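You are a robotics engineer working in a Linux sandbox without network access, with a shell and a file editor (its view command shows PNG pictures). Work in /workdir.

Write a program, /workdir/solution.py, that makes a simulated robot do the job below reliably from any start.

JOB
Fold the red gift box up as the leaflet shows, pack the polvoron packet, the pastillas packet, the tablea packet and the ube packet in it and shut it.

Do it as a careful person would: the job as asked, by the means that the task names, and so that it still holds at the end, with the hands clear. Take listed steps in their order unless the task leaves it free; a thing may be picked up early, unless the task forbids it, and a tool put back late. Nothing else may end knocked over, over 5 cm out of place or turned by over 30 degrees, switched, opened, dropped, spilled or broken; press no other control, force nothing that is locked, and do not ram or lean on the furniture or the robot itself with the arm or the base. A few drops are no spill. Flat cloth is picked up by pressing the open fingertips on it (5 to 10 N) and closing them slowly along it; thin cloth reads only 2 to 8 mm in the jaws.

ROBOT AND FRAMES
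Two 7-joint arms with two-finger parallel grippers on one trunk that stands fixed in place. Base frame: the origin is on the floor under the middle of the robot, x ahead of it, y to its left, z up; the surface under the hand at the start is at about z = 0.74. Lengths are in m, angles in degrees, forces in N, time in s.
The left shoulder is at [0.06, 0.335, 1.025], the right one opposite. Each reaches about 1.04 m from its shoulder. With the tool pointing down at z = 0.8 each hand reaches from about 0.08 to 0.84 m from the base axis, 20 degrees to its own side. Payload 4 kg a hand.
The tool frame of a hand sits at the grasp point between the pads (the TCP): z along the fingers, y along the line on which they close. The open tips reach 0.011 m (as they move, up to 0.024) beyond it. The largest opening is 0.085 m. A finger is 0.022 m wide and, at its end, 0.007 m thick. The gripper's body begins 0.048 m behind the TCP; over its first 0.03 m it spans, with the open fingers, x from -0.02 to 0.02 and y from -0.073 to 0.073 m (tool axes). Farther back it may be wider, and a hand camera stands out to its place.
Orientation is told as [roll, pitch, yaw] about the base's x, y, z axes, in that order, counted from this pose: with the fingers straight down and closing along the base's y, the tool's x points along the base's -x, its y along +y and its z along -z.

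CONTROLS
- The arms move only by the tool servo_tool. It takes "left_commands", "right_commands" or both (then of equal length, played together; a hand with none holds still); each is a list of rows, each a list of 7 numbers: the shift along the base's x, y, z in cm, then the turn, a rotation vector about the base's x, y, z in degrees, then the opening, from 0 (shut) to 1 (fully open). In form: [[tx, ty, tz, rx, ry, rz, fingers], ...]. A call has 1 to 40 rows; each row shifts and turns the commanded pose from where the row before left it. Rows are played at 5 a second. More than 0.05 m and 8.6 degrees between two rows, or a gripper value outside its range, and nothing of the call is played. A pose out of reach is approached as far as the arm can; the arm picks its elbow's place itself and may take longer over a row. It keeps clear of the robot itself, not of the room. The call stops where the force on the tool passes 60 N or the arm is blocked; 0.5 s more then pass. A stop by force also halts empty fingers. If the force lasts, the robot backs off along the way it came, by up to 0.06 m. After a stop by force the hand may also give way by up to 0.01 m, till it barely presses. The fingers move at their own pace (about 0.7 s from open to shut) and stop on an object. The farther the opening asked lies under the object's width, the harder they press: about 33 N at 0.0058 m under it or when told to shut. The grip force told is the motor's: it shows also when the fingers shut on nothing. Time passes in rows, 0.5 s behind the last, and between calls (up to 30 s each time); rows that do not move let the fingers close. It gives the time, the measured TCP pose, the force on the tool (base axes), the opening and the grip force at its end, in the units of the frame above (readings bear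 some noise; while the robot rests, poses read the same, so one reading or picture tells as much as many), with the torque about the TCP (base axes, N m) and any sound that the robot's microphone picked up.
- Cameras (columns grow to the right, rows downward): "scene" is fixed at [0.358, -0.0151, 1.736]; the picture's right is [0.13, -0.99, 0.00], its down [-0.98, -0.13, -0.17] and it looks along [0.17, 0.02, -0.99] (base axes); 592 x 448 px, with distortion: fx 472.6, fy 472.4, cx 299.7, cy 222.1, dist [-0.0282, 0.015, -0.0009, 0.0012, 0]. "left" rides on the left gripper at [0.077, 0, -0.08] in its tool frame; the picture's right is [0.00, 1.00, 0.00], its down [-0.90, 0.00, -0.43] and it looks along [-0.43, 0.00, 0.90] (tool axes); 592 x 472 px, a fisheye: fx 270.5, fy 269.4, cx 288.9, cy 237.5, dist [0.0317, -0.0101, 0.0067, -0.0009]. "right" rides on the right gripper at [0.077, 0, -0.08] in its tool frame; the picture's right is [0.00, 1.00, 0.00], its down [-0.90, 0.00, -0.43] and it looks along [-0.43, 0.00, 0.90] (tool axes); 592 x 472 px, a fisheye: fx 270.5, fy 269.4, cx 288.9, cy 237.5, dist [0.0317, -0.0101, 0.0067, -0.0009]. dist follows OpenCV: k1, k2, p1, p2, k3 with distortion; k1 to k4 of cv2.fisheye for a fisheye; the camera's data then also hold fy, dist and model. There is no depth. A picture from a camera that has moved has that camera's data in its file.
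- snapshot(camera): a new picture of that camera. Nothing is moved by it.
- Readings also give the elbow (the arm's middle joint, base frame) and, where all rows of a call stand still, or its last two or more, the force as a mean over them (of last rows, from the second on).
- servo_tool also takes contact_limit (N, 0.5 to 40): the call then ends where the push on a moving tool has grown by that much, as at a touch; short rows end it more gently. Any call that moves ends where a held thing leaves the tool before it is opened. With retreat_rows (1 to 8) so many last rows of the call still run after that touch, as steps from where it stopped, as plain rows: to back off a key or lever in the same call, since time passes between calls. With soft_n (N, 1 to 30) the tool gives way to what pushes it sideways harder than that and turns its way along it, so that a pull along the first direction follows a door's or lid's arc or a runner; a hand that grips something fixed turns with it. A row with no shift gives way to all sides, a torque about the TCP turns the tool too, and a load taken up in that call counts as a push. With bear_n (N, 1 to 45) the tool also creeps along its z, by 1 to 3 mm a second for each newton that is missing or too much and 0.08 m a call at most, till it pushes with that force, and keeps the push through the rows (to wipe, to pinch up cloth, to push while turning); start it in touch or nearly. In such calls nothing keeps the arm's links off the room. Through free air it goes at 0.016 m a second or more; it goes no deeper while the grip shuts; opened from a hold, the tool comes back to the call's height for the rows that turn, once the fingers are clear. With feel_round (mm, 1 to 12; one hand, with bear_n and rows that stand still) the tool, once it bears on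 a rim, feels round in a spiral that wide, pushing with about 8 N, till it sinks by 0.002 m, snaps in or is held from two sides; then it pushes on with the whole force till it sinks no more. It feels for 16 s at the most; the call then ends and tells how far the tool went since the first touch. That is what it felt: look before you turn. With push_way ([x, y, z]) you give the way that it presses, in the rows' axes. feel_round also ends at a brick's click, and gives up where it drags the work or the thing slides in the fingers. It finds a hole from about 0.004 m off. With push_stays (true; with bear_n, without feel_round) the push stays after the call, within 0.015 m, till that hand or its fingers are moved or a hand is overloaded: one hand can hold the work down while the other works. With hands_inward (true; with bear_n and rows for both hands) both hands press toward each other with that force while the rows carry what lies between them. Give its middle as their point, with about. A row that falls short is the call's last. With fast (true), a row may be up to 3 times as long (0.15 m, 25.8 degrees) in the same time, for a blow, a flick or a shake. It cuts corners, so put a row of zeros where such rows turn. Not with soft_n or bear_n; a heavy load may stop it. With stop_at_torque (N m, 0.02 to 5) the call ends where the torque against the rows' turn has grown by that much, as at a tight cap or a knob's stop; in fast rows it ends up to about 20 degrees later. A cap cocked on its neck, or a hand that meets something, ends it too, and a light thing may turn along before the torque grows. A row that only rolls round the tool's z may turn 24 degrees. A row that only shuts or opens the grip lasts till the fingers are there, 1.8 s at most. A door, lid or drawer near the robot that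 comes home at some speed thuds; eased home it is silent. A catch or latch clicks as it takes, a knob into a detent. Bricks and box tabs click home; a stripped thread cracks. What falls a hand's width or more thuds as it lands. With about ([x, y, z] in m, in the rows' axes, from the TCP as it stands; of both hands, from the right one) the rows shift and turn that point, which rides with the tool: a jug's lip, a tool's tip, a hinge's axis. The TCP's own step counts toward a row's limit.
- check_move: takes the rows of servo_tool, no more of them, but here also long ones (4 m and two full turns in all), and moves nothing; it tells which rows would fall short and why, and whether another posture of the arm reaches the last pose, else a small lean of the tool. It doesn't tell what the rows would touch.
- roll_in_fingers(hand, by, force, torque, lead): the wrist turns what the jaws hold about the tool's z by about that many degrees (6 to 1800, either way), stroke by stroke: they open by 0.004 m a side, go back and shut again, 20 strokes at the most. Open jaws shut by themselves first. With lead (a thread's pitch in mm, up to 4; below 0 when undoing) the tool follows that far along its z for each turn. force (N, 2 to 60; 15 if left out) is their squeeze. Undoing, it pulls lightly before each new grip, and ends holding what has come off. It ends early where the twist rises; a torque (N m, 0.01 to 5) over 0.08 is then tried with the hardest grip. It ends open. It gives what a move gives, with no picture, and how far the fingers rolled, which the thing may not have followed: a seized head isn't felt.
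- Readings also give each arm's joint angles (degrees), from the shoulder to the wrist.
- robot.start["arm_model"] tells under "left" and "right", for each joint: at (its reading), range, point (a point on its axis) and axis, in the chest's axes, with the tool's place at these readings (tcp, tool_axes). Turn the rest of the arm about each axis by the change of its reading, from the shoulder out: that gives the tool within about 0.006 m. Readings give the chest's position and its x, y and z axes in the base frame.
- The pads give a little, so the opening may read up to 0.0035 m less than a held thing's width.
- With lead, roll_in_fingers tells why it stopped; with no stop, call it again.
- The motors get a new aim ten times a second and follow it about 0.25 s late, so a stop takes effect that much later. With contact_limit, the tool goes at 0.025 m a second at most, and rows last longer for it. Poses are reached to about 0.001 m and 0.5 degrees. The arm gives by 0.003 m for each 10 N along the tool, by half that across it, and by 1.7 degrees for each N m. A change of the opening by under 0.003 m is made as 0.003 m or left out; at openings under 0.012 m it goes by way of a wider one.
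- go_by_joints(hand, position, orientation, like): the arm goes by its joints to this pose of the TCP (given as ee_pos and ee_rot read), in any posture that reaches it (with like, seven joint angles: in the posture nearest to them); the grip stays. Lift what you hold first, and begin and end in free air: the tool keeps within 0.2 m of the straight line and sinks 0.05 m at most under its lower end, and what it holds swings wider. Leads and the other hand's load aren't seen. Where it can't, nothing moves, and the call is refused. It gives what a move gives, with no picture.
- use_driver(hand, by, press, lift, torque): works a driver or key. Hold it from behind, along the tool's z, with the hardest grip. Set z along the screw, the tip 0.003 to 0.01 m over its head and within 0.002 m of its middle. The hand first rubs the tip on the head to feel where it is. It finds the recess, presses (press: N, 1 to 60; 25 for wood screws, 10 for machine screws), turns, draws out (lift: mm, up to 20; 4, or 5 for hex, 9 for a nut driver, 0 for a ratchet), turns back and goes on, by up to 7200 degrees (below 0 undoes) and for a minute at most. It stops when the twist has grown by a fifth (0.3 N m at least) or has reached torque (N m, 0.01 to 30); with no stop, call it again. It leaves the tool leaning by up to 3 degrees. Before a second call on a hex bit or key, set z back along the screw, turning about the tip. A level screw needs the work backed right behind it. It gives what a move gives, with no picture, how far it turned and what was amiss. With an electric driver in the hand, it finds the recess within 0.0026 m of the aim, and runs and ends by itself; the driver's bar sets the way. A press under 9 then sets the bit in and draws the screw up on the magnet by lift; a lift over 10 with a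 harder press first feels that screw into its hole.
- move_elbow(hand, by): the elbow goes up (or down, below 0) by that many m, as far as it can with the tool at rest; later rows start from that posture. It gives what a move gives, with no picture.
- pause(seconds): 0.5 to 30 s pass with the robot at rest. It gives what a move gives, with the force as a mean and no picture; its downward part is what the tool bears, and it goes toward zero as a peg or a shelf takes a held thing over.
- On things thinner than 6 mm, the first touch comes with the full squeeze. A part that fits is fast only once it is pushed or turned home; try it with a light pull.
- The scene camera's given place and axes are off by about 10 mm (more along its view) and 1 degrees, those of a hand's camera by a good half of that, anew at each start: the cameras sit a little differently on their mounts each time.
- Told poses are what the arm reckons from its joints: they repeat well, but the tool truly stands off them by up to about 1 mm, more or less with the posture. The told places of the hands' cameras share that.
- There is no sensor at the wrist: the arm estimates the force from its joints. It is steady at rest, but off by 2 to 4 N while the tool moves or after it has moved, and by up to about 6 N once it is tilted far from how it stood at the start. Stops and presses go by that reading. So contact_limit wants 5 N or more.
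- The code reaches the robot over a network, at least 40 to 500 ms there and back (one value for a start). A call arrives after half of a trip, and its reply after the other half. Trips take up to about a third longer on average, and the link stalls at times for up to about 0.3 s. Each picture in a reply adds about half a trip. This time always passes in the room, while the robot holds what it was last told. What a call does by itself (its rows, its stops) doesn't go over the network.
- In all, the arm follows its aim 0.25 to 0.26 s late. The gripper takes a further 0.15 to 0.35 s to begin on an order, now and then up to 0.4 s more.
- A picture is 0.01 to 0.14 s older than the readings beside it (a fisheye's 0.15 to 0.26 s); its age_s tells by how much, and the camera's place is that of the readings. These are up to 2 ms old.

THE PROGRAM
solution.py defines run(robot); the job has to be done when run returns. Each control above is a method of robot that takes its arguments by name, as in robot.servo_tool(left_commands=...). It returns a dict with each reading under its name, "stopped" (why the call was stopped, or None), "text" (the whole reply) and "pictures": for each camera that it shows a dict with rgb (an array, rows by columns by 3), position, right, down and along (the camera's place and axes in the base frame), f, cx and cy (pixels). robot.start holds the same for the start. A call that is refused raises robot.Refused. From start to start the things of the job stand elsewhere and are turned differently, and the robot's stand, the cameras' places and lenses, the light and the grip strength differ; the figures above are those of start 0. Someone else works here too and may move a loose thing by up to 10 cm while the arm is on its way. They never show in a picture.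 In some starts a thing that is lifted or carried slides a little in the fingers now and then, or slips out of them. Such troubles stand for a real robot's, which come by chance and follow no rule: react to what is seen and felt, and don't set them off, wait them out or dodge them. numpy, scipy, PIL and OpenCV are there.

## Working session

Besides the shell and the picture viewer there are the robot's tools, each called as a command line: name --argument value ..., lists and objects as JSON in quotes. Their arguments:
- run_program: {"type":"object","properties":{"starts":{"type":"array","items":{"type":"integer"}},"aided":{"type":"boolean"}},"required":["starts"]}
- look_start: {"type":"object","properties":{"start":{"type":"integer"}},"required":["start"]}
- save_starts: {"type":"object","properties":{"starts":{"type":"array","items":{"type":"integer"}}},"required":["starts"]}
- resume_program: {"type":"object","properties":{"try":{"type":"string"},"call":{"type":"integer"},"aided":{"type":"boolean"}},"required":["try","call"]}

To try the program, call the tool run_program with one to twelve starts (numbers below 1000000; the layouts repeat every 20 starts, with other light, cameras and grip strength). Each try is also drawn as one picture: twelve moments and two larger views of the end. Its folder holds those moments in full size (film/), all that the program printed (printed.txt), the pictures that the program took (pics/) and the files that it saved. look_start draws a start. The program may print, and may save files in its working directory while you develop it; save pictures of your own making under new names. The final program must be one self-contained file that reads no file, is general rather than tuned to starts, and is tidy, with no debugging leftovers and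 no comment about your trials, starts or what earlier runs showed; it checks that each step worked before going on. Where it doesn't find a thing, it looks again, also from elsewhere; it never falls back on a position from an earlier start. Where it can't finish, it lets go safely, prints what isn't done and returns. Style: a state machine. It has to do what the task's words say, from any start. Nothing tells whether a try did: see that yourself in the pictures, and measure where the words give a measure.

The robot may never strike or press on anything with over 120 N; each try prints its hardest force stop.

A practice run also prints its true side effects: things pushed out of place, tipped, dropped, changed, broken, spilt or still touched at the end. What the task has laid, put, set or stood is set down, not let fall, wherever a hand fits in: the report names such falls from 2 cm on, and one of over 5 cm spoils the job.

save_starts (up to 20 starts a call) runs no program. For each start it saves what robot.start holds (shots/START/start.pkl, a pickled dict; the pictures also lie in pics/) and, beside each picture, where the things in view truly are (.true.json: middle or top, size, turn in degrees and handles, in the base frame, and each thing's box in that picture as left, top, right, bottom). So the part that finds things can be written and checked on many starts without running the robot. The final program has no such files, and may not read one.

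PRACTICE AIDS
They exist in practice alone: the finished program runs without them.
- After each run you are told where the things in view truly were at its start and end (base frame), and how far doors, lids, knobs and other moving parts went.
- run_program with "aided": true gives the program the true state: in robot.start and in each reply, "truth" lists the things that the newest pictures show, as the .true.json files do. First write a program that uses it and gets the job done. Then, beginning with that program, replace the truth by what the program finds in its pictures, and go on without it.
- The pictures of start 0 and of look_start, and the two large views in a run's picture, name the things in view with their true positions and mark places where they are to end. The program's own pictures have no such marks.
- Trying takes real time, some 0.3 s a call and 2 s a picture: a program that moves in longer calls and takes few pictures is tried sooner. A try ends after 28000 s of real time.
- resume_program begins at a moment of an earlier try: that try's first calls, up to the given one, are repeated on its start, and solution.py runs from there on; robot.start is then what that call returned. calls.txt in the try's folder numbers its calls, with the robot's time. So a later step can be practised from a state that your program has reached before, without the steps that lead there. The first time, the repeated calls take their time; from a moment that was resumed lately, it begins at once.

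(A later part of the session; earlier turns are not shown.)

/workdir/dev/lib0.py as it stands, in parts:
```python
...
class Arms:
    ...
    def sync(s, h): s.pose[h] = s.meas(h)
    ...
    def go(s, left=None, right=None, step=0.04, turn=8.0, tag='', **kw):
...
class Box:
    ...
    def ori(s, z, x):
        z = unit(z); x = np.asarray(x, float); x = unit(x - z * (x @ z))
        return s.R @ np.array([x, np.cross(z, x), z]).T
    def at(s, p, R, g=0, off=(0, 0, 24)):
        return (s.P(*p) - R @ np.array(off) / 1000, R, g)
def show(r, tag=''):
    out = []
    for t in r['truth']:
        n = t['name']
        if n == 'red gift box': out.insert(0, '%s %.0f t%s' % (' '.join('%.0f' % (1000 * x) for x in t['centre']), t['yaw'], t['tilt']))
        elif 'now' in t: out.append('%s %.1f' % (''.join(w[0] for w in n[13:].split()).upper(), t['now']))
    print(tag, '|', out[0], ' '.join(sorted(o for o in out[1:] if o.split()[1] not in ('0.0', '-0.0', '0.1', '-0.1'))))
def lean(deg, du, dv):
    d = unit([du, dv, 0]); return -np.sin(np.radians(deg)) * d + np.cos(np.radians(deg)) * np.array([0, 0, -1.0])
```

```bash
cd /workdir; cat > dev/e2.py <<'E'
def run(robot):
    A = Arms(robot); r = robot.pause(seconds=0.5); B = A.B = Box(r['truth'])
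    RL = B.ori(lean(35, -1, 0), [1, 0, 0]); off = (0, 0, 11)
    RL = B.ori(lean(30, 0, 1), [0, 1, 0])
    RL = B.ori(lean(35, -1, 0), [1, 0, 0])
    RR = B.ori(lean(20, 0.3, -1), [0, -1, 0])
    A.go(left=[B.at((-30, 0, 60), RL, 1, off)], right=[B.at((60, -150, 60), RR)])
    A.go(left=[B.at((-30, 0, -8), RL, 1, off)], right=[B.at((60, -150, -20), RR)], step=0.01)
    A.go(right=[B.at((60, -138, -20), RR)], step=0.01)
    def arc(a, r=61): return B.at((60, -59 - 8 - r * np.cos(np.radians(a)), -18 + r * np.sin(np.radians(a))), RR)
    A.go(right=[arc(0, 58)], step=0.002)
    for a in (5, 10, 15, 20, 25, 30, 35, 40):
        A.go(right=[arc(a, 54)], step=0.005, tag=a)
    show(robot.snapshot(camera='scene'))
    A.go(right=[arc(30, 80)], step=0.005, tag='free')
E
cat dev/lib0.py dev/e2.py > solution.py
```

```text
(no output)
```

resume_program --try "010_start1" --call 23 --aided true

```text
start 1: the program ran to its end; ended at 57 s after 15 calls; force stops 0; side effects: gift box is still touched; picture: runs/013_start1/film.png
truly, at the start (base frame, m): red gift box middle [0.476, 0.006, 0.741], turned -93.0 degrees; polvoron packet middle [0.434, 0.3, 0.751], turned -98.0 degrees; red gift box inside top [0.48, 0.006, 0.743], turned -93.0 degrees; pastillas packet middle [0.599, 0.321, 0.75], turned -95.0 degrees; tablea packet middle [0.449, -0.297, 0.752], turned -86.0 degrees; ube packet middle [0.56, -0.273, 0.749], turned -115.0 degrees; red gift box left inner wall middle [0.486, 0.2, 0.741], turned to 0.0 degrees (shut 90.0, open 0.0); red gift box left wall top middle [0.484, 0.166, 0.741], turned to 0.0 degrees (shut 90.0, open 0.0); red gift box left outer wall middle [0.482, 0.131, 0.741], turned to -0.0 degrees (shut 90.0, open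 0.0); red gift box left back ear middle [0.571, 0.118, 0.741], turned to 0.0 degrees (shut 90.0, open 0.0); red gift box left front ear middle [0.393, 0.127, 0.741], turned to -0.0 degrees (shut 90.0, open 0.0); red gift box right inner wall middle [0.467, -0.188, 0.741], turned to 0.0 degrees (shut 90.0, open 0.0); red gift box right wall top middle [0.468, -0.153, 0.741], turned to 0.0 degrees (shut 90.0, open 0.0); red gift box right outer wall middle [0.47, -0.119, 0.741], turned to -0.0 degrees (shut 90.0, open 0.0); red gift box right back ear middle [0.559, -0.114, 0.741], turned to 0.0 degrees (shut 90.0, open 0.0); red gift box left lid wing middle [0.661, 0.102, 0.741], turned to 0.0 degrees (shut 90.0, open 0.0)
truly, at the end (base frame, m): red gift box middle [0.389, 0.014, 0.741], turned -92.0 degrees; polvoron packet middle [0.434, 0.3, 0.751], turned -98.0 degrees; red gift box inside top [0.393, 0.014, 0.743], turned -92.0 degrees; pastillas packet middle [0.599, 0.321, 0.75], turned -95.0 degrees; tablea packet middle [0.449, -0.297, 0.752], turned -86.0 degrees; ube packet middle [0.56, -0.273, 0.749], turned -115.0 degrees; red gift box right front ear middle [0.297, -0.099, 0.749], turned to 0.1 degrees (shut 90.0, open 0.0); red gift box front wall middle [0.3, 0.017, 0.749], turned to 14.8 degrees (shut 90.0, open 0.0); red gift box left outer wall middle [0.393, 0.139, 0.741], turned to 0.0 degrees (shut 90.0, open 0.0); red gift box back wall middle [0.48, 0.011, 0.741], turned to 0.0 degrees (shut 90.0, open 0.0); red gift box left front ear middle [0.304, 0.133, 0.749], turned to 0.1 degrees (shut 90.0, open 0.0); red gift box left back ear middle [0.482, 0.128, 0.742], turned to 0.0 degrees (shut 90.0, open 0.0); red gift box left wall top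 middle [0.394, 0.174, 0.742], turned to 0.7 degrees (shut 90.0, open 0.0); red gift box left inner wall middle [0.395, 0.208, 0.742], turned to -0.0 degrees (shut 90.0, open 0.0); red gift box right outer wall middle [0.385, -0.111, 0.742], turned to 0.0 degrees (shut 90.0, open 0.0); red gift box right back ear middle [0.475, -0.105, 0.742], turned to 0.1 degrees (shut 90.0, open 0.0)
truly, parts that move: red gift box left inner wall turns from 90 (shut) to 0 (open) degrees: 0 at the start, 0 to 0 on the way, -0 at the end; red gift box left wall top turns from 90 (shut) to 0 (open) degrees: 0 at the start, 0 to 0.8 on the way, 0.7 at the end; red gift box left outer wall turns from 90 (shut) to 0 (open) degrees: -0 at the start, -0 to -0 on the way, 0 at the end; red gift box left back ear turns from 90 (shut) to 0 (open) degrees: 0 at the start, 0 to 0 on the way, 0 at the end; red gift box left front ear turns from 90 (shut) to 0 (open) degrees: -0 at the start, -0 to 0.1 on the way, 0.1 at the end; red gift box right inner wall turns from 90 (shut) to 0 (open) degrees: 0 at the start, 0 to 0 on the way, 0 at the end; red gift box right wall top turns from 90 (shut) to 0 (open) degrees: 0 at the start, 0 to 0 on the way, -0 at the end; red gift box right outer wall turns from 90 (shut) to 0 (open) degrees: -0 at the start, -0 to -0 on the way, 0 at the end
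box [0.38788536 0.01435401 0.74      ] -92.15940979760333
 L e[ 0.3 -0.2  1.2] 0.1 F[ 0  0 -1] R e[-0.7  0.5  0.2] 0.5 F[3 0 3] | 388 14 742 -92 t0 LWT 0.7
 L e[ 0.9 -0.  16.5] 0.3 F[-3 -2 40] R e[-0.6 -0.   0. ] 0.5 F[ 1 -2  3] | 388 14 741 -92 t0 LWT 0.7
 R e[-1.3 -0.3  0.3] 0.5 F[2 0 2] | 388 14 741 -92 t0 LWT 0.7
 R e[-0.2 -2.1 -0.2] 0.5 F[ 2 -6  2] | 388 14 741 -92 t0 FW 0.2 LWT 0.7
5 R e[ 0.3 -5.7 -0.6] 0.9 F[  2 -12   1] | 388 14 741 -92 t0 FW 4.0 LWT 0.7
10 R e[ 0.3 -5.5 -0.5] 0.8 F[  3 -10   0] | 388 14 741 -92 t0 FW 8.3 LWT 0.7
15 R e[ 0.5 -5.9 -0.6] 0.8 F[ 3 -9  1] | 388 14 741 -92 t0 FW 12.3 LWT 0.7
20 R e[ 0.7 -5.8 -0.5] 0.9 F[  2 -10   0] | 388 14 741 -92 t0 FW 16.8 LWT 0.7
25 R e[ 0.8 -5.8 -0.5] 0.8 F[  3 -10   0] | 389 14 741 -92 t0 FW 21.0 LWT 0.7
30 R e[ 0.9 -6.2 -0.7] 1.0 F[  2 -12   3] | 389 14 741 -92 t0 FW 24.9 LWT 0.7
35 R e[ 0.8 -6.   0.3] 0.8 F[  2 -10   3] | 389 14 741 -92 t0 FW 30.3 LWT 0.7
40 R e[ 0.4 -4.2  0.5] 0.7 F[ 1 -9  4] | 389 14 741 -92 t0 FW 37.0 LWT 0.7
 | 389 14 741 -92 t0 FW 37.1 LWT 0.7
free R e[-0.8  0.3  0.9] 0.3 F[2 0 2] | 389 14 741 -92 t0 FW 14.8 LWT 0.7
```

```bash
cd /workdir; cat > dev/e2.py <<'E'
def run(robot):
    A = Arms(robot); r = robot.pause(seconds=0.5); B = A.B = Box(r['truth'])
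    RL = B.ori(lean(35, -1, 0), [1, 0, 0]); off = (0, 0, 11)
    RR = B.ori(lean(20, 0.3, -1), [0, -1, 0])
    A.go(left=[B.at((-30, 0, 30), RL, 1, off), B.at((-30, 35, 30), B.ori(lean(35, -1, 0.6), [0, -1, 0]), 0)], step=0.01)
    RL = B.ori(lean(35, -1, 0.6), [0, -1, 0])
    A.go(left=[B.at((-30, 35, -2), RL, 0)], step=0.01)
    o = (-11, 0, 24)
    def tip(v, z): return B.at((40, v, z), RR, 0, o)
    A.go(right=[tip(-130, 8)], step=0.01, tag='ready')
    A.go(right=[tip(-118, 8), tip(-100, 25), tip(-85, 40)], step=0.005, tag='up')
    for v in (-85, -72, -62, -52, -42, -32, -22):
        A.go(right=[tip(v, 40)], step=0.005, tag=v)
        A.go(right=[tip(v - 35, 42)], step=0.01, tag='   free')
    show(robot.pause(seconds=10))
    show(robot.pause(seconds=20))
    show(robot.snapshot(camera='scene'))
E
cat dev/lib0.py dev/e2.py > solution.py; tail -2 runs/013_start1/calls.txt
```

```text
37 55.1 s snapshot
38 57.0 s servo_tool
```

resume_program --try "013_start1" --call 38 --aided true

```text
start 1: the program ran to its end; ended at 125 s after 22 calls; force stops 0; side effects: gift box is still touched; picture: runs/014_start1/film.png
truly, at the start (base frame, m): red gift box middle [0.476, 0.006, 0.741], turned -93.0 degrees; polvoron packet middle [0.434, 0.3, 0.751], turned -98.0 degrees; red gift box inside top [0.48, 0.006, 0.743], turned -93.0 degrees; pastillas packet middle [0.599, 0.321, 0.75], turned -95.0 degrees; tablea packet middle [0.449, -0.297, 0.752], turned -86.0 degrees; ube packet middle [0.56, -0.273, 0.749], turned -115.0 degrees; red gift box left inner wall middle [0.486, 0.2, 0.741], turned to 0.0 degrees (shut 90.0, open 0.0); red gift box left wall top middle [0.484, 0.166, 0.741], turned to 0.0 degrees (shut 90.0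, open 0.0); red gift box left outer wall middle [0.482, 0.131, 0.741], turned to -0.0 degrees (shut 90.0, open 0.0); red gift box left back ear middle [0.571, 0.118, 0.741], turned to 0.0 degrees (shut 90.0, open 0.0); red gift box left front ear middle [0.393, 0.127, 0.741], turned to -0.0 degrees (shut 90.0, open 0.0); red gift box right inner wall middle [0.467, -0.188, 0.741], turned to 0.0 degrees (shut 90.0, open 0.0); red gift box right wall top middle [0.468, -0.153, 0.741], turned to 0.0 degrees (shut 90.0, open 0.0); red gift box right outer wall middle [0.47, -0.119, 0.741], turned to -0.0 degrees (shut 90.0, open 0.0); red gift box right back ear middle [0.559, -0.114, 0.741], turned to 0.0 degrees (shut 90.0, open 0.0); red gift box left lid wing middle [0.661, 0.102, 0.741], turned to 0.0 degrees (shut 90.0, open 0.0)
truly, at the end (base frame, m): red gift box middle [0.417, 0.005, 0.741], turned -95.0 degrees; polvoron packet middle [0.434, 0.3, 0.751], turned -98.0 degrees; red gift box inside top [0.421, 0.005, 0.743], turned -95.0 degrees; pastillas packet middle [0.599, 0.321, 0.75], turned -95.0 degrees; tablea packet middle [0.449, -0.297, 0.752], turned -86.0 degrees; ube packet middle [0.56, -0.273, 0.749], turned -115.0 degrees; red gift box front wall middle [0.329, 0.013, 0.749], turned to 14.7 degrees (shut 90.0, open 0.0); red gift box left outer wall middle [0.429, 0.13, 0.742], turned to 0.1 degrees (shut 90.0, open 0.0); red gift box right front ear middle [0.319, -0.103, 0.749], turned to 0.1 degrees (shut 90.0, open 0.0); red gift box back wall middle [0.508, -0.003, 0.741], turned to 0.0 degrees (shut 90.0, open 0.0); red gift box left back ear middle [0.517, 0.113, 0.742], turned to 0.1 degrees (shut 90.0, open 0.0); red gift box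 left wall top middle [0.432, 0.164, 0.742], turned to 0.4 degrees (shut 90.0, open 0.0); red gift box left front ear middle [0.34, 0.129, 0.749], turned to 0.1 degrees (shut 90.0, open 0.0); red gift box right outer wall middle [0.406, -0.119, 0.742], turned to 0.1 degrees (shut 90.0, open 0.0); red gift box left inner wall middle [0.435, 0.198, 0.742], turned to -0.0 degrees (shut 90.0, open 0.0); red gift box right wall top middle [0.403, -0.154, 0.742], turned to -0.1 degrees (shut 90.0, open 0.0)
truly, parts that move: red gift box left inner wall turns from 90 (shut) to 0 (open) degrees: 0 at the start, 0 to 0 on the way, -0 at the end; red gift box left wall top turns from 90 (shut) to 0 (open) degrees: 0 at the start, 0 to 0.8 on the way, 0.4 at the end; red gift box left outer wall turns from 90 (shut) to 0 (open) degrees: -0 at the start, -0 to 0.1 on the way, 0.1 at the end; red gift box left back ear turns from 90 (shut) to 0 (open) degrees: 0 at the start, 0 to 0.1 on the way, 0.1 at the end; red gift box left front ear turns from 90 (shut) to 0 (open) degrees: -0 at the start, -0 to 0.1 on the way, 0.1 at the end; red gift box right inner wall turns from 90 (shut) to 0 (open) degrees: 0 at the start, 0 to 0 on the way, 0 at the end; red gift box right wall top turns from 90 (shut) to 0 (open) degrees: 0 at the start, -0.1 to 0 on the way, -0.1 at the end; red gift box right outer wall turns from 90 (shut) to 0 (open) degrees: -0 at the start, -0 to 0.2 on the way, 0.1 at the end
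box [0.38897477 0.01398032 0.74      ] -91.82642479990668
 L e[ -0.2  -1.4 -15.6] 0.2 F[ 0 -1 -2] | 416 7 741 -95 t0 FW 14.8 LWT 0.5 ROW 0.2
 L e[-0.7 -1.5  7.7] 1.1 F[-10  -8  50] | 416 7 741 -95 t0 FW 14.8 LWT 0.5 ROW 0.2
ready R e[ 0.1 -0.5 -0.7] 0.3 F[1 0 3] | 416 7 741 -95 t0 FW 14.8 LWT 0.5 ROW 0.2
up R e[ 0.8 -0.2 -1.3] 0.3 F[ 1 -1  2] | 416 7 741 -95 t0 FW 14.8 LWT 0.5 ROW 0.2
-85 R e[ 0.7 -0.1 -1. ] 0.2 F[ 1 -1  2] | 416 6 741 -95 t0 FW 14.8 LWT 0.5 ROW 0.2
   free R e[-0.1  0.6 -0.6] 0.3 F[0 0 2] | 416 6 741 -95 t0 FW 14.8 LWT 0.5 ROW 0.2
-72 R e[ 1.2  1.  -0.6] 0.3 F[1 0 2] | 416 6 741 -95 t0 FW 14.8 LWT 0.5 ROW 0.2
   free R e[ 0.5  0.7 -1. ] 0.2 F[2 1 4] | 417 6 741 -95 t0 FW 14.8 LWT 0.5 ROW 0.2
-62 R e[ 0.  1. -1.] 0.2 F[1 1 2] | 417 6 741 -95 t0 FW 14.8 LWT 0.5
   free R e[ 0.2  1.  -0.9] 0.3 F[1 1 4] | 417 6 741 -95 t0 FW 14.8 LWT 0.5
-52 R e[-0.4  0.7 -1. ] 0.2 F[2 0 3] | 417 6 741 -95 t0 FW 14.8 LWT 0.5
   free R e[-0.   0.6 -0.6] 0.2 F[2 0 4] | 417 6 741 -95 t0 FW 14.8 LWT 0.5
-42 R e[-0.9  0.8 -0.8] 0.2 F[0 0 2] | 417 6 741 -95 t0 FW 14.8 LWT 0.5
   free R e[-0.1  1.5 -0.7] 0.3 F[2 0 3] | 417 6 741 -95 t0 FW 14.8 LWT 0.5
-32 R e[-0.9  1.3 -0.7] 0.3 F[ 0 -1  4] | 417 6 741 -95 t0 FW 14.7 LWT 0.5
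   free R e[-1.7  1.2 -0.8] 0.2 F[1 0 2] | 417 6 741 -95 t0 FW 14.7 LWT 0.5
-22 R e[-1.7  1.6 -0.8] 0.2 F[ 1 -1  2] | 417 6 741 -95 t0 FW 14.7 LWT 0.5
   free R e[-1.4  1.8 -0.2] 0.2 F[1 0 2] | 417 6 741 -95 t0 FW 14.7 LWT 0.5
 | 417 6 741 -95 t0 FW 14.7 LWT 0.5
 | 417 5 741 -95 t0 FW 14.7 LWT 0.4
 | 417 5 741 -95 t0 FW 14.7 LWT 0.4
```

```bash
cd /workdir; python3 - <<'E'
s=open('dev/e2.py').read()
s=s.replace("""    A.go(left=[B.at((-30, 0, 30), RL, 1, off), B.at""","""    A.go(left=[(A.pose['left'][0] + [0, 0, 0.04], None, None)], tag=None); A.sync('left')
    A.go(left=[B.at((-30, 0, 30), RL, 1, off), B.at""")
open('dev/e2.py','w').write(s)
E
cat dev/lib0.py dev/e2.py > solution.py
```

```text
(no output)
```

resume_program --try "013_start1" --call 38 --aided true

```text
start 1: the program ran to its end; ended at 125 s after 23 calls; force stops 0; side effects: gift box is still touched; picture: runs/015_start1/film.png
truly, at the start (base frame, m): red gift box middle [0.476, 0.006, 0.741], turned -93.0 degrees; polvoron packet middle [0.434, 0.3, 0.751], turned -98.0 degrees; red gift box inside top [0.48, 0.006, 0.743], turned -93.0 degrees; pastillas packet middle [0.599, 0.321, 0.75], turned -95.0 degrees; tablea packet middle [0.449, -0.297, 0.752], turned -86.0 degrees; ube packet middle [0.56, -0.273, 0.749], turned -115.0 degrees; red gift box left inner wall middle [0.486, 0.2, 0.741], turned to 0.0 degrees (shut 90.0, open 0.0); red gift box left wall top middle [0.484, 0.166, 0.741], turned to 0.0 degrees (shut 90.0, open 0.0); red gift box left outer wall middle [0.482, 0.131, 0.741], turned to -0.0 degrees (shut 90.0, open 0.0); red gift box left back ear middle [0.571, 0.118, 0.741], turned to 0.0 degrees (shut 90.0, open 0.0); red gift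 box left front ear middle [0.393, 0.127, 0.741], turned to -0.0 degrees (shut 90.0, open 0.0); red gift box right inner wall middle [0.467, -0.188, 0.741], turned to 0.0 degrees (shut 90.0, open 0.0); red gift box right wall top middle [0.468, -0.153, 0.741], turned to 0.0 degrees (shut 90.0, open 0.0); red gift box right outer wall middle [0.47, -0.119, 0.741], turned to -0.0 degrees (shut 90.0, open 0.0); red gift box right back ear middle [0.559, -0.114, 0.741], turned to 0.0 degrees (shut 90.0, open 0.0); red gift box left lid wing middle [0.661, 0.102, 0.741], turned to 0.0 degrees (shut 90.0, open 0.0)
truly, at the end (base frame, m): red gift box middle [0.393, 0.012, 0.741], turned -89.0 degrees; polvoron packet middle [0.434, 0.3, 0.751], turned -98.0 degrees; red gift box inside top [0.397, 0.012, 0.743], turned -89.0 degrees; pastillas packet middle [0.599, 0.321, 0.75], turned -95.0 degrees; tablea packet middle [0.449, -0.297, 0.752], turned -86.0 degrees; ube packet middle [0.56, -0.273, 0.749], turned -115.0 degrees; red gift box front wall middle [0.305, 0.011, 0.754], turned to 23.9 degrees (shut 90.0, open 0.0); red gift box back wall middle [0.484, 0.013, 0.741], turned to 0.0 degrees (shut 90.0, open 0.0); red gift box left back ear middle [0.481, 0.129, 0.742], turned to 0.0 degrees (shut 90.0, open 0.0); red gift box right front ear middle [0.307, -0.105, 0.754], turned to 0.1 degrees (shut 90.0, open 0.0); red gift box left outer wall middle [0.392, 0.137, 0.742], turned to 0.1 degrees (shut 90.0, open 0.0); red gift box left wall top middle [0.391, 0.172, 0.742], turned to 0.6 degrees (shut 90.0, open 0.0); red gift box right outer wall middle [0.394, -0.113, 0.742], turned to 0.2 degrees (shut 90.0, open 0.0); red gift box lid middle [0.572, 0.014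, 0.742], turned to -0.0 degrees (shut 90.0, open 0.0); red gift box left front ear middle [0.305, 0.127, 0.754], turned to 0.1 degrees (shut 90.0, open 0.0); red gift box left lid wing middle [0.572, 0.119, 0.742], turned to 0.0 degrees (shut 90.0, open 0.0)
truly, parts that move: red gift box left inner wall turns from 90 (shut) to 0 (open) degrees: 0 at the start, 0 to 0 on the way, -0 at the end; red gift box left wall top turns from 90 (shut) to 0 (open) degrees: 0 at the start, 0 to 0.7 on the way, 0.6 at the end; red gift box left outer wall turns from 90 (shut) to 0 (open) degrees: -0 at the start, -0 to 0.1 on the way, 0.1 at the end; red gift box left back ear turns from 90 (shut) to 0 (open) degrees: 0 at the start, 0 to 0 on the way, 0 at the end; red gift box left front ear turns from 90 (shut) to 0 (open) degrees: -0 at the start, -0 to 0.1 on the way, 0.1 at the end; red gift box right inner wall turns from 90 (shut) to 0 (open) degrees: 0 at the start, 0 to 0 on the way, 0 at the end; red gift box right wall top turns from 90 (shut) to 0 (open) degrees: 0 at the start, 0 to 0 on the way, -0 at the end; red gift box right outer wall turns from 90 (shut) to 0 (open) degrees: -0 at the start, -0 to 0.2 on the way, 0.2 at the end
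box [0.38897477 0.01398032 0.74      ] -91.82642479990668
 L e[ 0.4 -0.4 -0.5] 0.5 F[1 1 0] | 389 14 742 -92 t0 FW 14.8 LWT 0.7
 L e[ 0.4 -0.4  8.3] 0.5 F[-3 -3 17] | 389 14 741 -92 t0 FW 14.8 LWT 0.7
ready R e[ 0.3 -0.1 -0.7] 0.3 F[ 1 -1  2] | 389 14 741 -92 t0 FW 14.8 LWT 0.7
up R e[ 1.3 -2.6 -1. ] 0.5 F[ 2 -5  1] | 393 12 742 -89 t0 BW 0.4 FW 52.8 LWT 0.7 ROW 0.2
-85 R e[ 1.3 -2.6 -1. ] 0.4 F[ 2 -4  1] | 393 12 742 -89 t0 BW 0.4 FW 52.9 LWT 0.7 ROW 0.2
   free R e[ 0.2  0.1 -0.5] 0.3 F[ 0 -1  2] | 393 12 741 -89 t0 FW 24.0 LWT 0.7
-72 R e[ 1.   0.5 -0.5] 0.3 F[ 1 -1  2] | 393 12 741 -89 t0 FW 24.0 LWT 0.7 ROW 0.2
   free R e[ 1.   0.6 -1. ] 0.2 F[2 0 3] | 393 12 741 -89 t0 FW 24.0 LWT 0.7
-62 R e[ 0.4  0.5 -0.3] 0.2 F[1 2 2] | 393 12 741 -89 t0 FW 24.0 LWT 0.7 ROW 0.2
   free R e[ 0.3  0.6 -0.2] 0.3 F[1 1 2] | 393 12 741 -89 t0 FW 24.0 LWT 0.7
-52 R e[-0.7  0.8 -0.3] 0.3 F[2 0 3] | 393 12 741 -89 t0 FW 24.0 LWT 0.7 ROW 0.2
   free R e[-0.2  1.  -0.7] 0.3 F[1 1 4] | 393 12 741 -89 t0 FW 24.0 LWT 0.7 ROW 0.2
-42 R e[-1.3  0.9 -0.8] 0.2 F[ 0 -1  2] | 393 12 741 -89 t0 FW 24.0 LWT 0.7 ROW 0.2
   free R e[-0.9  1.1  0.2] 0.3 F[2 0 3] | 393 12 741 -89 t0 FW 24.0 LWT 0.7 ROW 0.2
-32 R e[-1.1  1.1 -0.3] 0.4 F[-1  0  4] | 393 12 741 -89 t0 FW 24.0 LWT 0.7 ROW 0.2
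   free R e[-1.3  0.7 -0.4] 0.3 F[0 1 2] | 393 12 741 -89 t0 FW 24.0 LWT 0.7 ROW 0.2
-22 R e[-2.3  1.5 -0.2] 0.2 F[1 0 3] | 393 12 741 -89 t0 FW 24.0 LWT 0.7 ROW 0.2
   free R e[-1.9  1.6 -0.4] 0.3 F[2 0 2] | 393 12 741 -89 t0 FW 24.0 LWT 0.7 ROW 0.2
 | 393 12 741 -89 t0 FW 24.0 LWT 0.7 ROW 0.2
 | 393 12 741 -89 t0 FW 23.9 LWT 0.6 ROW 0.2
 | 393 12 741 -89 t0 FW 23.9 LWT 0.6 ROW 0.2
```

```bash
cd /workdir; cat > dev/e2.py <<'E'
def ang(r, n): return [t['now'] for t in r['truth'] if t['name'][13:] == n][0]
def run(robot):
    A = Arms(robot); r = robot.pause(seconds=0.5); B = A.B = Box(r['truth'])
    RL = B.ori(lean(35, -1, 0), [1, 0, 0]); off = (0, 0, 11)
    RR = B.ori(lean(20, 0.3, -1), [0, -1, 0])
    A.go(left=[(A.pose['left'][0] + [0, 0, 0.04], None, None)], tag=None); A.sync('left')
    A.go(left=[B.at((-30, 0, 30), RL, 1, off), B.at((0, 45, 30), B.ori(lean(35, -1, 0.8), [0, -1, 0]), 0)], step=0.01, tag=None)
    RL = B.ori(lean(35, -1, 0.8), [0, -1, 0])
    A.go(left=[B.at((10, 45, -5), RL, 0)], step=0.01)
    o = (-11, 0, 24)
    def tip(a, r=48):
        a = np.radians(a); return B.at((30, -59 - r * np.cos(a) - 1.5 * np.sin(a), 1.5 + r * np.sin(a) - 1.5 * np.cos(a)), RR, 0, o)
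    A.go(right=[tip(7, 70)], step=0.01, tag='ready')
    a = 15
    for top in (70, 90, 110, 130, 150, 165):
        A.go(right=[tip(x) for x in np.arange(a, top + 1, 5)], tag=top)
        r = A.go(right=[tip(x) for x in np.arange(top, top * 0.4 - 6, -5)], tag='   free')
        a = top * 0.4
    show(robot.pause(seconds=20))
    show(robot.snapshot(camera='scene'))
E
cat dev/lib0.py dev/e2.py > solution.py
```

```text
(no output)
```

resume_program --try "013_start1" --call 38 --aided true

```text
start 1: the program ran to its end; ended at 132 s after 19 calls; force stops 0; side effects: gift box is still touched; picture: runs/016_start1/film.png
truly, at the start (base frame, m): red gift box middle [0.476, 0.006, 0.741], turned -93.0 degrees; polvoron packet middle [0.434, 0.3, 0.751], turned -98.0 degrees; red gift box inside top [0.48, 0.006, 0.743], turned -93.0 degrees; pastillas packet middle [0.599, 0.321, 0.75], turned -95.0 degrees; tablea packet middle [0.449, -0.297, 0.752], turned -86.0 degrees; ube packet middle [0.56, -0.273, 0.749], turned -115.0 degrees; red gift box left inner wall middle [0.486, 0.2, 0.741], turned to 0.0 degrees (shut 90.0, open 0.0); red gift box left wall top middle [0.484, 0.166, 0.741], turned to 0.0 degrees (shut 90.0, open 0.0); red gift box left outer wall middle [0.482, 0.131, 0.741], turned to -0.0 degrees (shut 90.0, open 0.0); red gift box left back ear middle [0.571, 0.118, 0.741], turned to 0.0 degrees (shut 90.0, open 0.0); red gift box left front ear middle [0.393, 0.127, 0.741], turned to -0.0 degrees (shut 90.0, open 0.0); red gift box right inner wall middle [0.467, -0.188, 0.741], turned to 0.0 degrees (shut 90.0, open 0.0); red gift box right wall top middle [0.468, -0.153, 0.741], turned to 0.0 degrees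 (shut 90.0, open 0.0); red gift box right outer wall middle [0.47, -0.119, 0.741], turned to -0.0 degrees (shut 90.0, open 0.0); red gift box right back ear middle [0.559, -0.114, 0.741], turned to 0.0 degrees (shut 90.0, open 0.0); red gift box left lid wing middle [0.661, 0.102, 0.741], turned to 0.0 degrees (shut 90.0, open 0.0)
truly, at the end (base frame, m): red gift box middle [0.392, 0.01, 0.742], turned -91.0 degrees; polvoron packet middle [0.434, 0.3, 0.751], turned -98.0 degrees; red gift box inside top [0.396, 0.01, 0.743], turned -91.0 degrees; pastillas packet middle [0.599, 0.321, 0.75], turned -95.0 degrees; tablea packet middle [0.449, -0.297, 0.752], turned -86.0 degrees; ube packet middle [0.56, -0.273, 0.749], turned -115.0 degrees; red gift box back wall middle [0.483, 0.008, 0.742], turned to 0.1 degrees (shut 90.0, open 0.0); red gift box front wall middle [0.329, 0.011, 0.772], turned to 81.7 degrees (shut 90.0, open 0.0); red gift box right front ear middle [0.315, -0.102, 0.77], turned to -26.3 degrees (shut 90.0, open 0.0); red gift box left back ear middle [0.484, 0.124, 0.742], turned to 0.1 degrees (shut 90.0, open 0.0); red gift box right back ear middle [0.479, -0.108, 0.742], turned to 0.2 degrees (shut 90.0, open 0.0); red gift box lid middle [0.572, 0.006, 0.742], turned to -0.1 degrees (shut 90.0, open 0.0); red gift box left outer wall middle [0.395, 0.135, 0.742], turned to 0.1 degrees (shut 90.0, open 0.0); red gift box right outer wall middle [0.39, -0.115, 0.742], turned to 0.1 degrees (shut 90.0, open 0.0); red gift box left front ear middle [0.32, 0.125, 0.77], turned to -26.3 degrees (shut 90.0, open 0.0); red gift box left lid wing middle [0.575, 0.111, 0.742], turned to 0.0 degrees (shut 90.0, open 0.0)
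truly, parts that move: red gift box left inner wall turns from 90 (shut) to 0 (open) degrees: 0 at the start, 0 to 0 on the way, -0 at the end; red gift box left wall top turns from 90 (shut) to 0 (open) degrees: 0 at the start, 0 to 0.7 on the way, 0.7 at the end; red gift box left outer wall turns from 90 (shut) to 0 (open) degrees: -0 at the start, -0 to 1.1 on the way, 0.1 at the end; red gift box left back ear turns from 90 (shut) to 0 (open) degrees: 0 at the start, 0 to 0.1 on the way, 0.1 at the end; red gift box left front ear turns from 90 (shut) to 0 (open) degrees: -0 at the start, -35.2 to 0.1 on the way, -26.3 at the end; red gift box right inner wall turns from 90 (shut) to 0 (open) degrees: 0 at the start, 0 to 0 on the way, 0 at the end; red gift box right wall top turns from 90 (shut) to 0 (open) degrees: 0 at the start, 0 to 0 on the way, -0 at the end; red gift box right outer wall turns from 90 (shut) to 0 (open) degrees: -0 at the start, -0 to 1.1 on the way, 0.1 at the end
box [0.38897477 0.01398032 0.74      ] -91.82642479990668
 L e[-1.7  0.9 12.1] 0.2 F[-7 -4 24] | 390 13 741 -92 t0 FW 14.8 LWT 0.7
ready R e[-0.1 -0.1 -0.7] 0.3 F[2 0 2] | 390 13 741 -92 t0 FW 14.8
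70 R e[ 0.5 -2.5 -0.9] 0.3 F[ 1 -5  2] | 392 11 749 -91 t7 BW 7.3 FW 52.0 LOW 1.1 RBE 0.2 ROW 1.1
   free R e[ 0.1 -0.5 -0.5] 0.3 F[-1 -3  2] | 392 11 743 -91 t1 BW 1.3 FW 31.3 LOW 1.0 RBE 0.2 ROW 1.0
90 R e[ 0.2 -2.7  0. ] 0.4 F[ 2 -6  3] | 392 11 747 -91 t6 BW 5.6 FW 70.7 LOW 1.0 RBE 0.2 ROW 1.0
   free R e[ 0.2 -0.4  0. ] 0.2 F[1 0 3] | 392 11 742 -91 t0 BW 0.2 FW 40.1 LOW 0.8 RBE 0.2 ROW 0.8
110 R e[-0.1 -0.8  0.5] 0.3 F[ 3 -5  3] | 392 11 743 -91 t1 BW 1.3 FW 99.1 LOW 0.8 RBE 0.2 ROW 0.8
   free R e[ 0.4  0.2 -0.1] 0.3 F[1 0 4] | 392 11 742 -91 t0 BW 0.2 FW 49.5 LOW 0.8 RBE 0.2 ROW 0.8
130 R e[-0.6  0.   1.5] 0.2 F[-1 -3  7] | 392 11 741 -91 t0 FW 123.9 LOW 0.6 RBE 0.2 ROW 0.6
   free R e[ 0.4 -0.4 -0.6] 0.2 F[1 0 3] | 392 10 742 -91 t0 FW 62.7 LOW 0.6 RBE 0.2 ROW 0.6
150 R e[-0.4 -1.6  2.9] 0.1 F[ 1 -5 12] | 392 10 741 -91 t0 FW 139.4 LFE -7.7 RBE 0.2 RFE -7.7
   free R e[ 0.  -0.9 -0.4] 0.2 F[0 1 3] | 392 10 742 -91 t0 FW 72.6 LFE -1.1 RBE 0.2 RFE -1.1
165 R e[-0.2 -3.7  9.1] 0.5 F[  5 -10  28] | 392 10 741 -91 t0 FW 150.0 LFE -35.2 RBE 0.2 RFE -35.2
   free R e[ 0.2 -0.2 -0.2] 0.2 F[ 1 -1  2] | 392 10 742 -91 t0 FW 81.7 LFE -26.3 RBE 0.2 RFE -26.3
 | 392 10 742 -91 t0 FW 81.7 LFE -26.3 RBE 0.2 RFE -26.3
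 | 392 10 742 -91 t0 FW 81.7 LFE -26.3 RBE 0.2 RFE -26.3
```

```bash
cd /workdir; cat >> dev/lib0.py <<'E'
def reach(w):
    return 11 + np.sqrt(57.5**2 - (37 - (85 - w) / 2)**2) - 44
def ang(r, n):
    a = [t['now'] for t in r['truth'] if t['name'][13:] == n]
    return a[0] if a else None
E
cat > dev/e2.py <<'E'
def run(robot):
    A = Arms(robot); B = A.B = Box(robot.start['truth'])
    RL = B.ori(lean(35, -1, 0), [1, 0, 0]); off = (0, 0, 11)
    RL = B.ori(lean(35, -1, 0), [-1, 0, 0])
    RL = B.ori(lean(35, -1, 0), [1, 0, 0])
    RR = B.ori(lean(4, 0, -1), [1, 0, 0])
    s = np.sign((RR.T @ B.R @ [0, -1, 0])[1]); o = (0, 42.5 * s, 11)
    def tip(a, r):
        a = np.radians(a); return B.at((35, -59 - r * np.cos(a), 0.3 + r * np.sin(a)), RR, 1, o)
    A.go(left=[B.at((-70, -5, 60), RL, 1, off)], right=[B.at((35, -128, 60), RR, 1, o)], tag=None)
    A.go(left=[B.at((-70, -5, -4), RL, 1, off)], right=[tip(0, 68)], step=0.01)
    for r in (62, 60, 58, 57): A.go(right=[tip(0, r)], step=0.002, tag=r)
    for a in range(4, 50, 4): A.go(right=[tip(a, 57)], step=0.002, tag=a)
E
cat dev/lib0.py dev/e2.py > solution.py
```

```text
(no output)
```

run_program --starts '[1]' --aided true

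```text
start 1: the program ran to its end; ended at 20 s after 18 calls; force stops 0; side effects: gift box is still touched; picture: runs/017_start1/film.png
truly, at the start (base frame, m): red gift box middle [0.476, 0.006, 0.741], turned -93.0 degrees; polvoron packet middle [0.434, 0.3, 0.751], turned -98.0 degrees; red gift box inside top [0.48, 0.006, 0.743], turned -93.0 degrees; pastillas packet middle [0.599, 0.321, 0.75], turned -95.0 degrees; tablea packet middle [0.449, -0.297, 0.752], turned -86.0 degrees; ube packet middle [0.56, -0.273, 0.749], turned -115.0 degrees; red gift box left inner wall middle [0.486, 0.2, 0.741], turned to 0.0 degrees (shut 90.0, open 0.0); red gift box left wall top middle [0.484, 0.166, 0.741], turned to 0.0 degrees (shut 90.0, open 0.0); red gift box left outer wall middle [0.482, 0.131, 0.741], turned to -0.0 degrees (shut 90.0, open 0.0); red gift box left back ear middle [0.571, 0.118, 0.741], turned to 0.0 degrees (shut 90.0, open 0.0); red gift box left front ear middle [0.393, 0.127, 0.741], turned to -0.0 degrees (shut 90.0, open 0.0); red gift box right inner wall middle [0.467, -0.188, 0.741], turned to 0.0 degrees (shut 90.0, open 0.0); red gift box right wall top middle [0.468, -0.153, 0.741], turned to 0.0 degrees (shut 90.0, open 0.0); red gift box right outer wall middle [0.47, -0.119, 0.741], turned to -0.0 degrees (shut 90.0, open 0.0); red gift box right back ear middle [0.559, -0.114, 0.741], turned to 0.0 degrees (shut 90.0, open 0.0); red gift box left lid wing middle [0.661, 0.102, 0.741], turned to 0.0 degrees (shut 90.0, open 0.0)
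truly, at the end (base frame, m): red gift box middle [0.478, 0.006, 0.741], turned -92.0 degrees; polvoron packet middle [0.434, 0.3, 0.751], turned -98.0 degrees; red gift box inside top [0.482, 0.006, 0.743], turned -92.0 degrees; pastillas packet middle [0.599, 0.321, 0.75], turned -95.0 degrees; tablea packet middle [0.449, -0.297, 0.752], turned -86.0 degrees; ube packet middle [0.56, -0.273, 0.749], turned -115.0 degrees; red gift box left outer wall middle [0.483, 0.131, 0.741], turned to 0.0 degrees (shut 90.0, open 0.0); red gift box front wall middle [0.388, 0.01, 0.742], turned to 0.0 degrees (shut 90.0, open 0.0); red gift box left wall top middle [0.484, 0.166, 0.742], turned to -0.0 degrees (shut 90.0, open 0.0); red gift box left front ear middle [0.394, 0.126, 0.742], turned to 0.0 degrees (shut 90.0, open 0.0); red gift box left back ear middle [0.572, 0.118, 0.742], turned to 0.0 degrees (shut 90.0, open 0.0); red gift box right front ear middle [0.384, -0.107, 0.742], turned to -0.0 degrees (shut 90.0, open 0.0); red gift box left inner wall middle [0.486, 0.2, 0.742], turned to -0.0 degrees (shut 90.0, open 0.0); red gift box right outer wall middle [0.473, -0.119, 0.742], turned to -0.0 degrees (shut 90.0, open 0.0); red gift box back wall middle [0.569, 0.002, 0.742], turned to 0.0 degrees (shut 90.0, open 0.0); red gift box right wall top middle [0.472, -0.154, 0.742], turned to -0.0 degrees (shut 90.0, open 0.0)
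truly, parts that move: red gift box left inner wall turns from 90 (shut) to 0 (open) degrees: 0 at the start, 0 to 0 on the way, -0 at the end; red gift box left wall top turns from 90 (shut) to 0 (open) degrees: 0 at the start, 0 to 0 on the way, -0 at the end; red gift box left outer wall turns from 90 (shut) to 0 (open) degrees: -0 at the start, -0 to -0 on the way, 0 at the end; red gift box left back ear turns from 90 (shut) to 0 (open) degrees: 0 at the start, 0 to 0 on the way, 0 at the end; red gift box left front ear turns from 90 (shut) to 0 (open) degrees: -0 at the start, -0 to -0 on the way, 0 at the end; red gift box right inner wall turns from 90 (shut) to 0 (open) degrees: 0 at the start, 0 to 0 on the way, 0 at the end; red gift box right wall top turns from 90 (shut) to 0 (open) degrees: 0 at the start, 0 to 0 on the way, -0 at the end; red gift box right outer wall turns from 90 (shut) to 0 (open) degrees: -0 at the start, -0 to -0 on the way, -0 at the end
box [0.47614286 0.006      0.74      ] -92.85549834227835
 L e[ 0.2  0.4 12.9] 0.1 F[-5 -4 27] R e[-0.4 -0.3 -0.5] 0.2 F[0 0 3] | 476 6 741 -93 t0 
62 R e[-0.5 -0.4 -0.6] 0.3 F[ 2 -3  3] | 476 6 741 -93 t0 
60 R e[-0.6 -2.2 -0.7] 0.3 F[ 2 -6  3] | 476 6 741 -93 t0 
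58 R e[-0.1 -3.5 -0.9] 0.5 F[ 2 -8  3] | 477 6 741 -93 t0 
57 R e[-0.  -4.1 -1. ] 0.7 F[ 3 -9  4] | 477 6 741 -93 t0 
4 R e[ 0.7 -3.2 -1.8] 0.6 F[ 2 -8  1] | 478 6 741 -92 t0 FW 2.8
8 R e[ 0.5 -3.4 -2.5] 0.6 F[ 3 -7  1] | 478 6 741 -92 t0 FW 5.9
12 R e[ 0.4 -3.4 -2. ] 0.5 F[ 2 -6  0] | 478 6 741 -92 t0 FW 9.3
16 R e[-0.9  0.5 -1. ] 0.2 F[0 0 1] | 478 6 741 -92 t0 
20 R e[-0.4  0.5  0.1] 0.2 F[-1  0  2] | 478 6 741 -92 t0 
24 R e[-0.6  0.2 -0.1] 0.2 F[0 0 2] | 478 6 741 -92 t0 
28 R e[-1.1  0.7  0. ] 0.1 F[-1  0  1] | 478 6 741 -92 t0 
32 R e[-0.6 -0.1 -0.9] 0.2 F[0 1 2] | 478 6 741 -92 t0 
36 R e[-0.8  0.7 -0.8] 0.1 F[-1  0  2] | 478 6 741 -92 t0 
40 R e[-0.8  0.3 -1.2] 0.2 F[0 0 0] | 478 6 741 -92 t0 
44 R e[-0.1  0.3 -0.5] 0.3 F[0 0 1] | 478 6 741 -92 t0 
48 R e[-0.2 -0.1 -0.5] 0.1 F[-1  0  2] | 478 6 741 -92 t0
```

```bash
cd /workdir; cat > dev/e2.py <<'E'
def run(robot):
    A = Arms(robot); B = A.B = Box(robot.start['truth'])
    off = (0, 0, 11)
    RL = B.ori(lean(32, 0, 1), [0, -1, 0])
    RR = B.ori(lean(3, 0, -1), [1, 0, 0])
    s = np.sign((RR.T @ B.R @ [0, -1, 0])[1]); o = (0, -7 * s, 24)
    RR = B.ori(lean(0, 0, -1), [0, -1, 0]); o = (-11, 0, 24)
    RL = B.ori(lean(30, 0, 1), [0, 1, 0])
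    RL = B.ori(lean(30, 0, 1), [0, -1, 0])
    def tip(a, r):
        a = np.radians(a); return B.at((25, -59 - r * np.cos(a), 0.0 + r * np.sin(a)), RR, 0, o)
    A.go(left=[B.at((10, 10, 60), RL, 1, off)], right=[B.at((25, -128, 60), RR, 0, o)], tag=None)
    A.go(left=[B.at((10, 10, -9), RL, 1, off)], right=[tip(0, 68)], step=0.01)
    for r in (58, 54, 51): A.go(right=[tip(0, r)], step=0.002, tag=r)
    for a in range(5, 50, 5): A.go(right=[tip(a, 51)], step=0.002, tag=a)
    robot.snapshot(camera='scene')
E
cat dev/lib0.py dev/e2.py > solution.py
```

```text
(no output)
```

run_program --starts '[1]' --aided true

```text
start 1: the program ran to its end; ended at 19 s after 15 calls; force stops 0; side effects: gift box is still touched; picture: runs/018_start1/film.png
truly, at the start (base frame, m): red gift box middle [0.476, 0.006, 0.741], turned -93.0 degrees; polvoron packet middle [0.434, 0.3, 0.751], turned -98.0 degrees; red gift box inside top [0.48, 0.006, 0.743], turned -93.0 degrees; pastillas packet middle [0.599, 0.321, 0.75], turned -95.0 degrees; tablea packet middle [0.449, -0.297, 0.752], turned -86.0 degrees; ube packet middle [0.56, -0.273, 0.749], turned -115.0 degrees; red gift box left inner wall middle [0.486, 0.2, 0.741], turned to 0.0 degrees (shut 90.0, open 0.0); red gift box left wall top middle [0.484, 0.166, 0.741], turned to 0.0 degrees (shut 90.0, open 0.0); red gift box left outer wall middle [0.482, 0.131, 0.741], turned to -0.0 degrees (shut 90.0, open 0.0); red gift box left back ear middle [0.571, 0.118, 0.741], turned to 0.0 degrees (shut 90.0, open 0.0); red gift box left front ear middle [0.393, 0.127, 0.741], turned to -0.0 degrees (shut 90.0, open 0.0); red gift box right inner wall middle [0.467, -0.188, 0.741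], turned to 0.0 degrees (shut 90.0, open 0.0); red gift box right wall top middle [0.468, -0.153, 0.741], turned to 0.0 degrees (shut 90.0, open 0.0); red gift box right outer wall middle [0.47, -0.119, 0.741], turned to -0.0 degrees (shut 90.0, open 0.0); red gift box right back ear middle [0.559, -0.114, 0.741], turned to 0.0 degrees (shut 90.0, open 0.0); red gift box left lid wing middle [0.661, 0.102, 0.741], turned to 0.0 degrees (shut 90.0, open 0.0)
truly, at the end (base frame, m): red gift box middle [0.481, 0.005, 0.741], turned -92.0 degrees; polvoron packet middle [0.434, 0.3, 0.751], turned -98.0 degrees; red gift box inside top [0.485, 0.005, 0.743], turned -92.0 degrees; pastillas packet middle [0.599, 0.321, 0.75], turned -95.0 degrees; tablea packet middle [0.449, -0.297, 0.752], turned -86.0 degrees; ube packet middle [0.56, -0.273, 0.749], turned -115.0 degrees; red gift box front wall middle [0.391, 0.009, 0.745], turned to 5.9 degrees (shut 90.0, open 0.0); red gift box back wall middle [0.572, 0.001, 0.741], turned to 0.0 degrees (shut 90.0, open 0.0); red gift box right front ear middle [0.388, -0.107, 0.745], turned to 0.0 degrees (shut 90.0, open 0.0); red gift box right outer wall middle [0.476, -0.12, 0.742], turned to 0.8 degrees (shut 90.0, open 0.0); red gift box right back ear middle [0.566, -0.115, 0.742], turned to 0.0 degrees (shut 90.0, open 0.0); red gift box left outer wall middle [0.487, 0.13, 0.742], turned to 0.1 degrees (shut 90.0, open 0.0); red gift box left back ear middle [0.575, 0.117, 0.742], turned to 0.1 degrees (shut 90.0, open 0.0); red gift box right wall top middle [0.475, -0.155, 0.742], turned to -0.0 degrees (shut 90.0, open 0.0); red gift box left front ear middle [0.397, 0.125, 0.745], turned to 0.1 degrees (shut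 90.0, open 0.0); red gift box lid middle [0.661, -0.002, 0.742], turned to -0.0 degrees (shut 90.0, open 0.0)
truly, parts that move: red gift box left inner wall turns from 90 (shut) to 0 (open) degrees: 0 at the start, 0 to 0 on the way, 0 at the end; red gift box left wall top turns from 90 (shut) to 0 (open) degrees: 0 at the start, 0 to 0 on the way, 0 at the end; red gift box left outer wall turns from 90 (shut) to 0 (open) degrees: -0 at the start, -0 to 0.1 on the way, 0.1 at the end; red gift box left back ear turns from 90 (shut) to 0 (open) degrees: 0 at the start, 0 to 0.1 on the way, 0.1 at the end; red gift box left front ear turns from 90 (shut) to 0 (open) degrees: -0 at the start, -0 to 0.1 on the way, 0.1 at the end; red gift box right inner wall turns from 90 (shut) to 0 (open) degrees: 0 at the start, 0 to 0 on the way, 0 at the end; red gift box right wall top turns from 90 (shut) to 0 (open) degrees: 0 at the start, 0 to 0 on the way, -0 at the end; red gift box right outer wall turns from 90 (shut) to 0 (open) degrees: -0 at the start, -0 to 0.8 on the way, 0.8 at the end
box [0.47614286 0.006      0.74      ] -92.85549834227835
 L e[ 0.7  0.  17. ] 0.4 F[-5 -8 31] R e[ 0.3 -0.6  0.6] 0.2 F[0 0 2] | 476 6 741 -93 t0 
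58 R e[ 0.3 -4.  -0.1] 0.4 F[ 1 -6  2] | 477 6 741 -93 t0 
54 R e[ 0.6 -6.5 -0.3] 0.6 F[ 2 -9  3] | 478 5 741 -93 t0 ROW 0.5
51 R e[ 0.5 -7.4 -0.3] 0.7 F[  2 -11   4] | 480 5 741 -93 t0 ROW 0.8
5 R e[ 1.  -7.  -1.2] 0.8 F[  1 -10   1] | 481 5 741 -92 t0 FW 3.1 ROW 0.8
10 R e[ 0.9 -7.2 -2. ] 0.9 F[  1 -11   1] | 481 5 741 -92 t0 FW 6.5 ROW 0.8
15 R e[ 0.9 -7.4 -2.4] 0.9 F[  1 -11   0] | 481 5 741 -92 t0 FW 10.2 ROW 0.8
20 R e[ 1.  -7.8 -2. ] 0.9 F[  2 -11  -1] | 481 5 741 -92 t0 FW 14.3 ROW 0.8
25 R e[ 0.9 -8.3 -2.6] 1.0 F[  2 -13   0] | 481 5 741 -92 t0 FW 17.8 ROW 0.8
30 R e[ 0.9 -7.9 -1.1] 1.0 F[  2 -14   1] | 481 5 741 -92 t0 FW 22.9 ROW 0.8
35 R e[-0.6 -0.6 -0.1] 0.1 F[ 1 -1  0] | 481 5 741 -92 t0 FW 5.9 ROW 0.8
40 R e[ 0.2 -0.7  1.1] 0.1 F[ 0 -1  2] | 481 5 741 -92 t0 FW 5.9 ROW 0.8
45 R e[-0.6  0.   0.4] 0.1 F[1 0 1] | 481 5 741 -92 t0 FW 5.9 ROW 0.8
```

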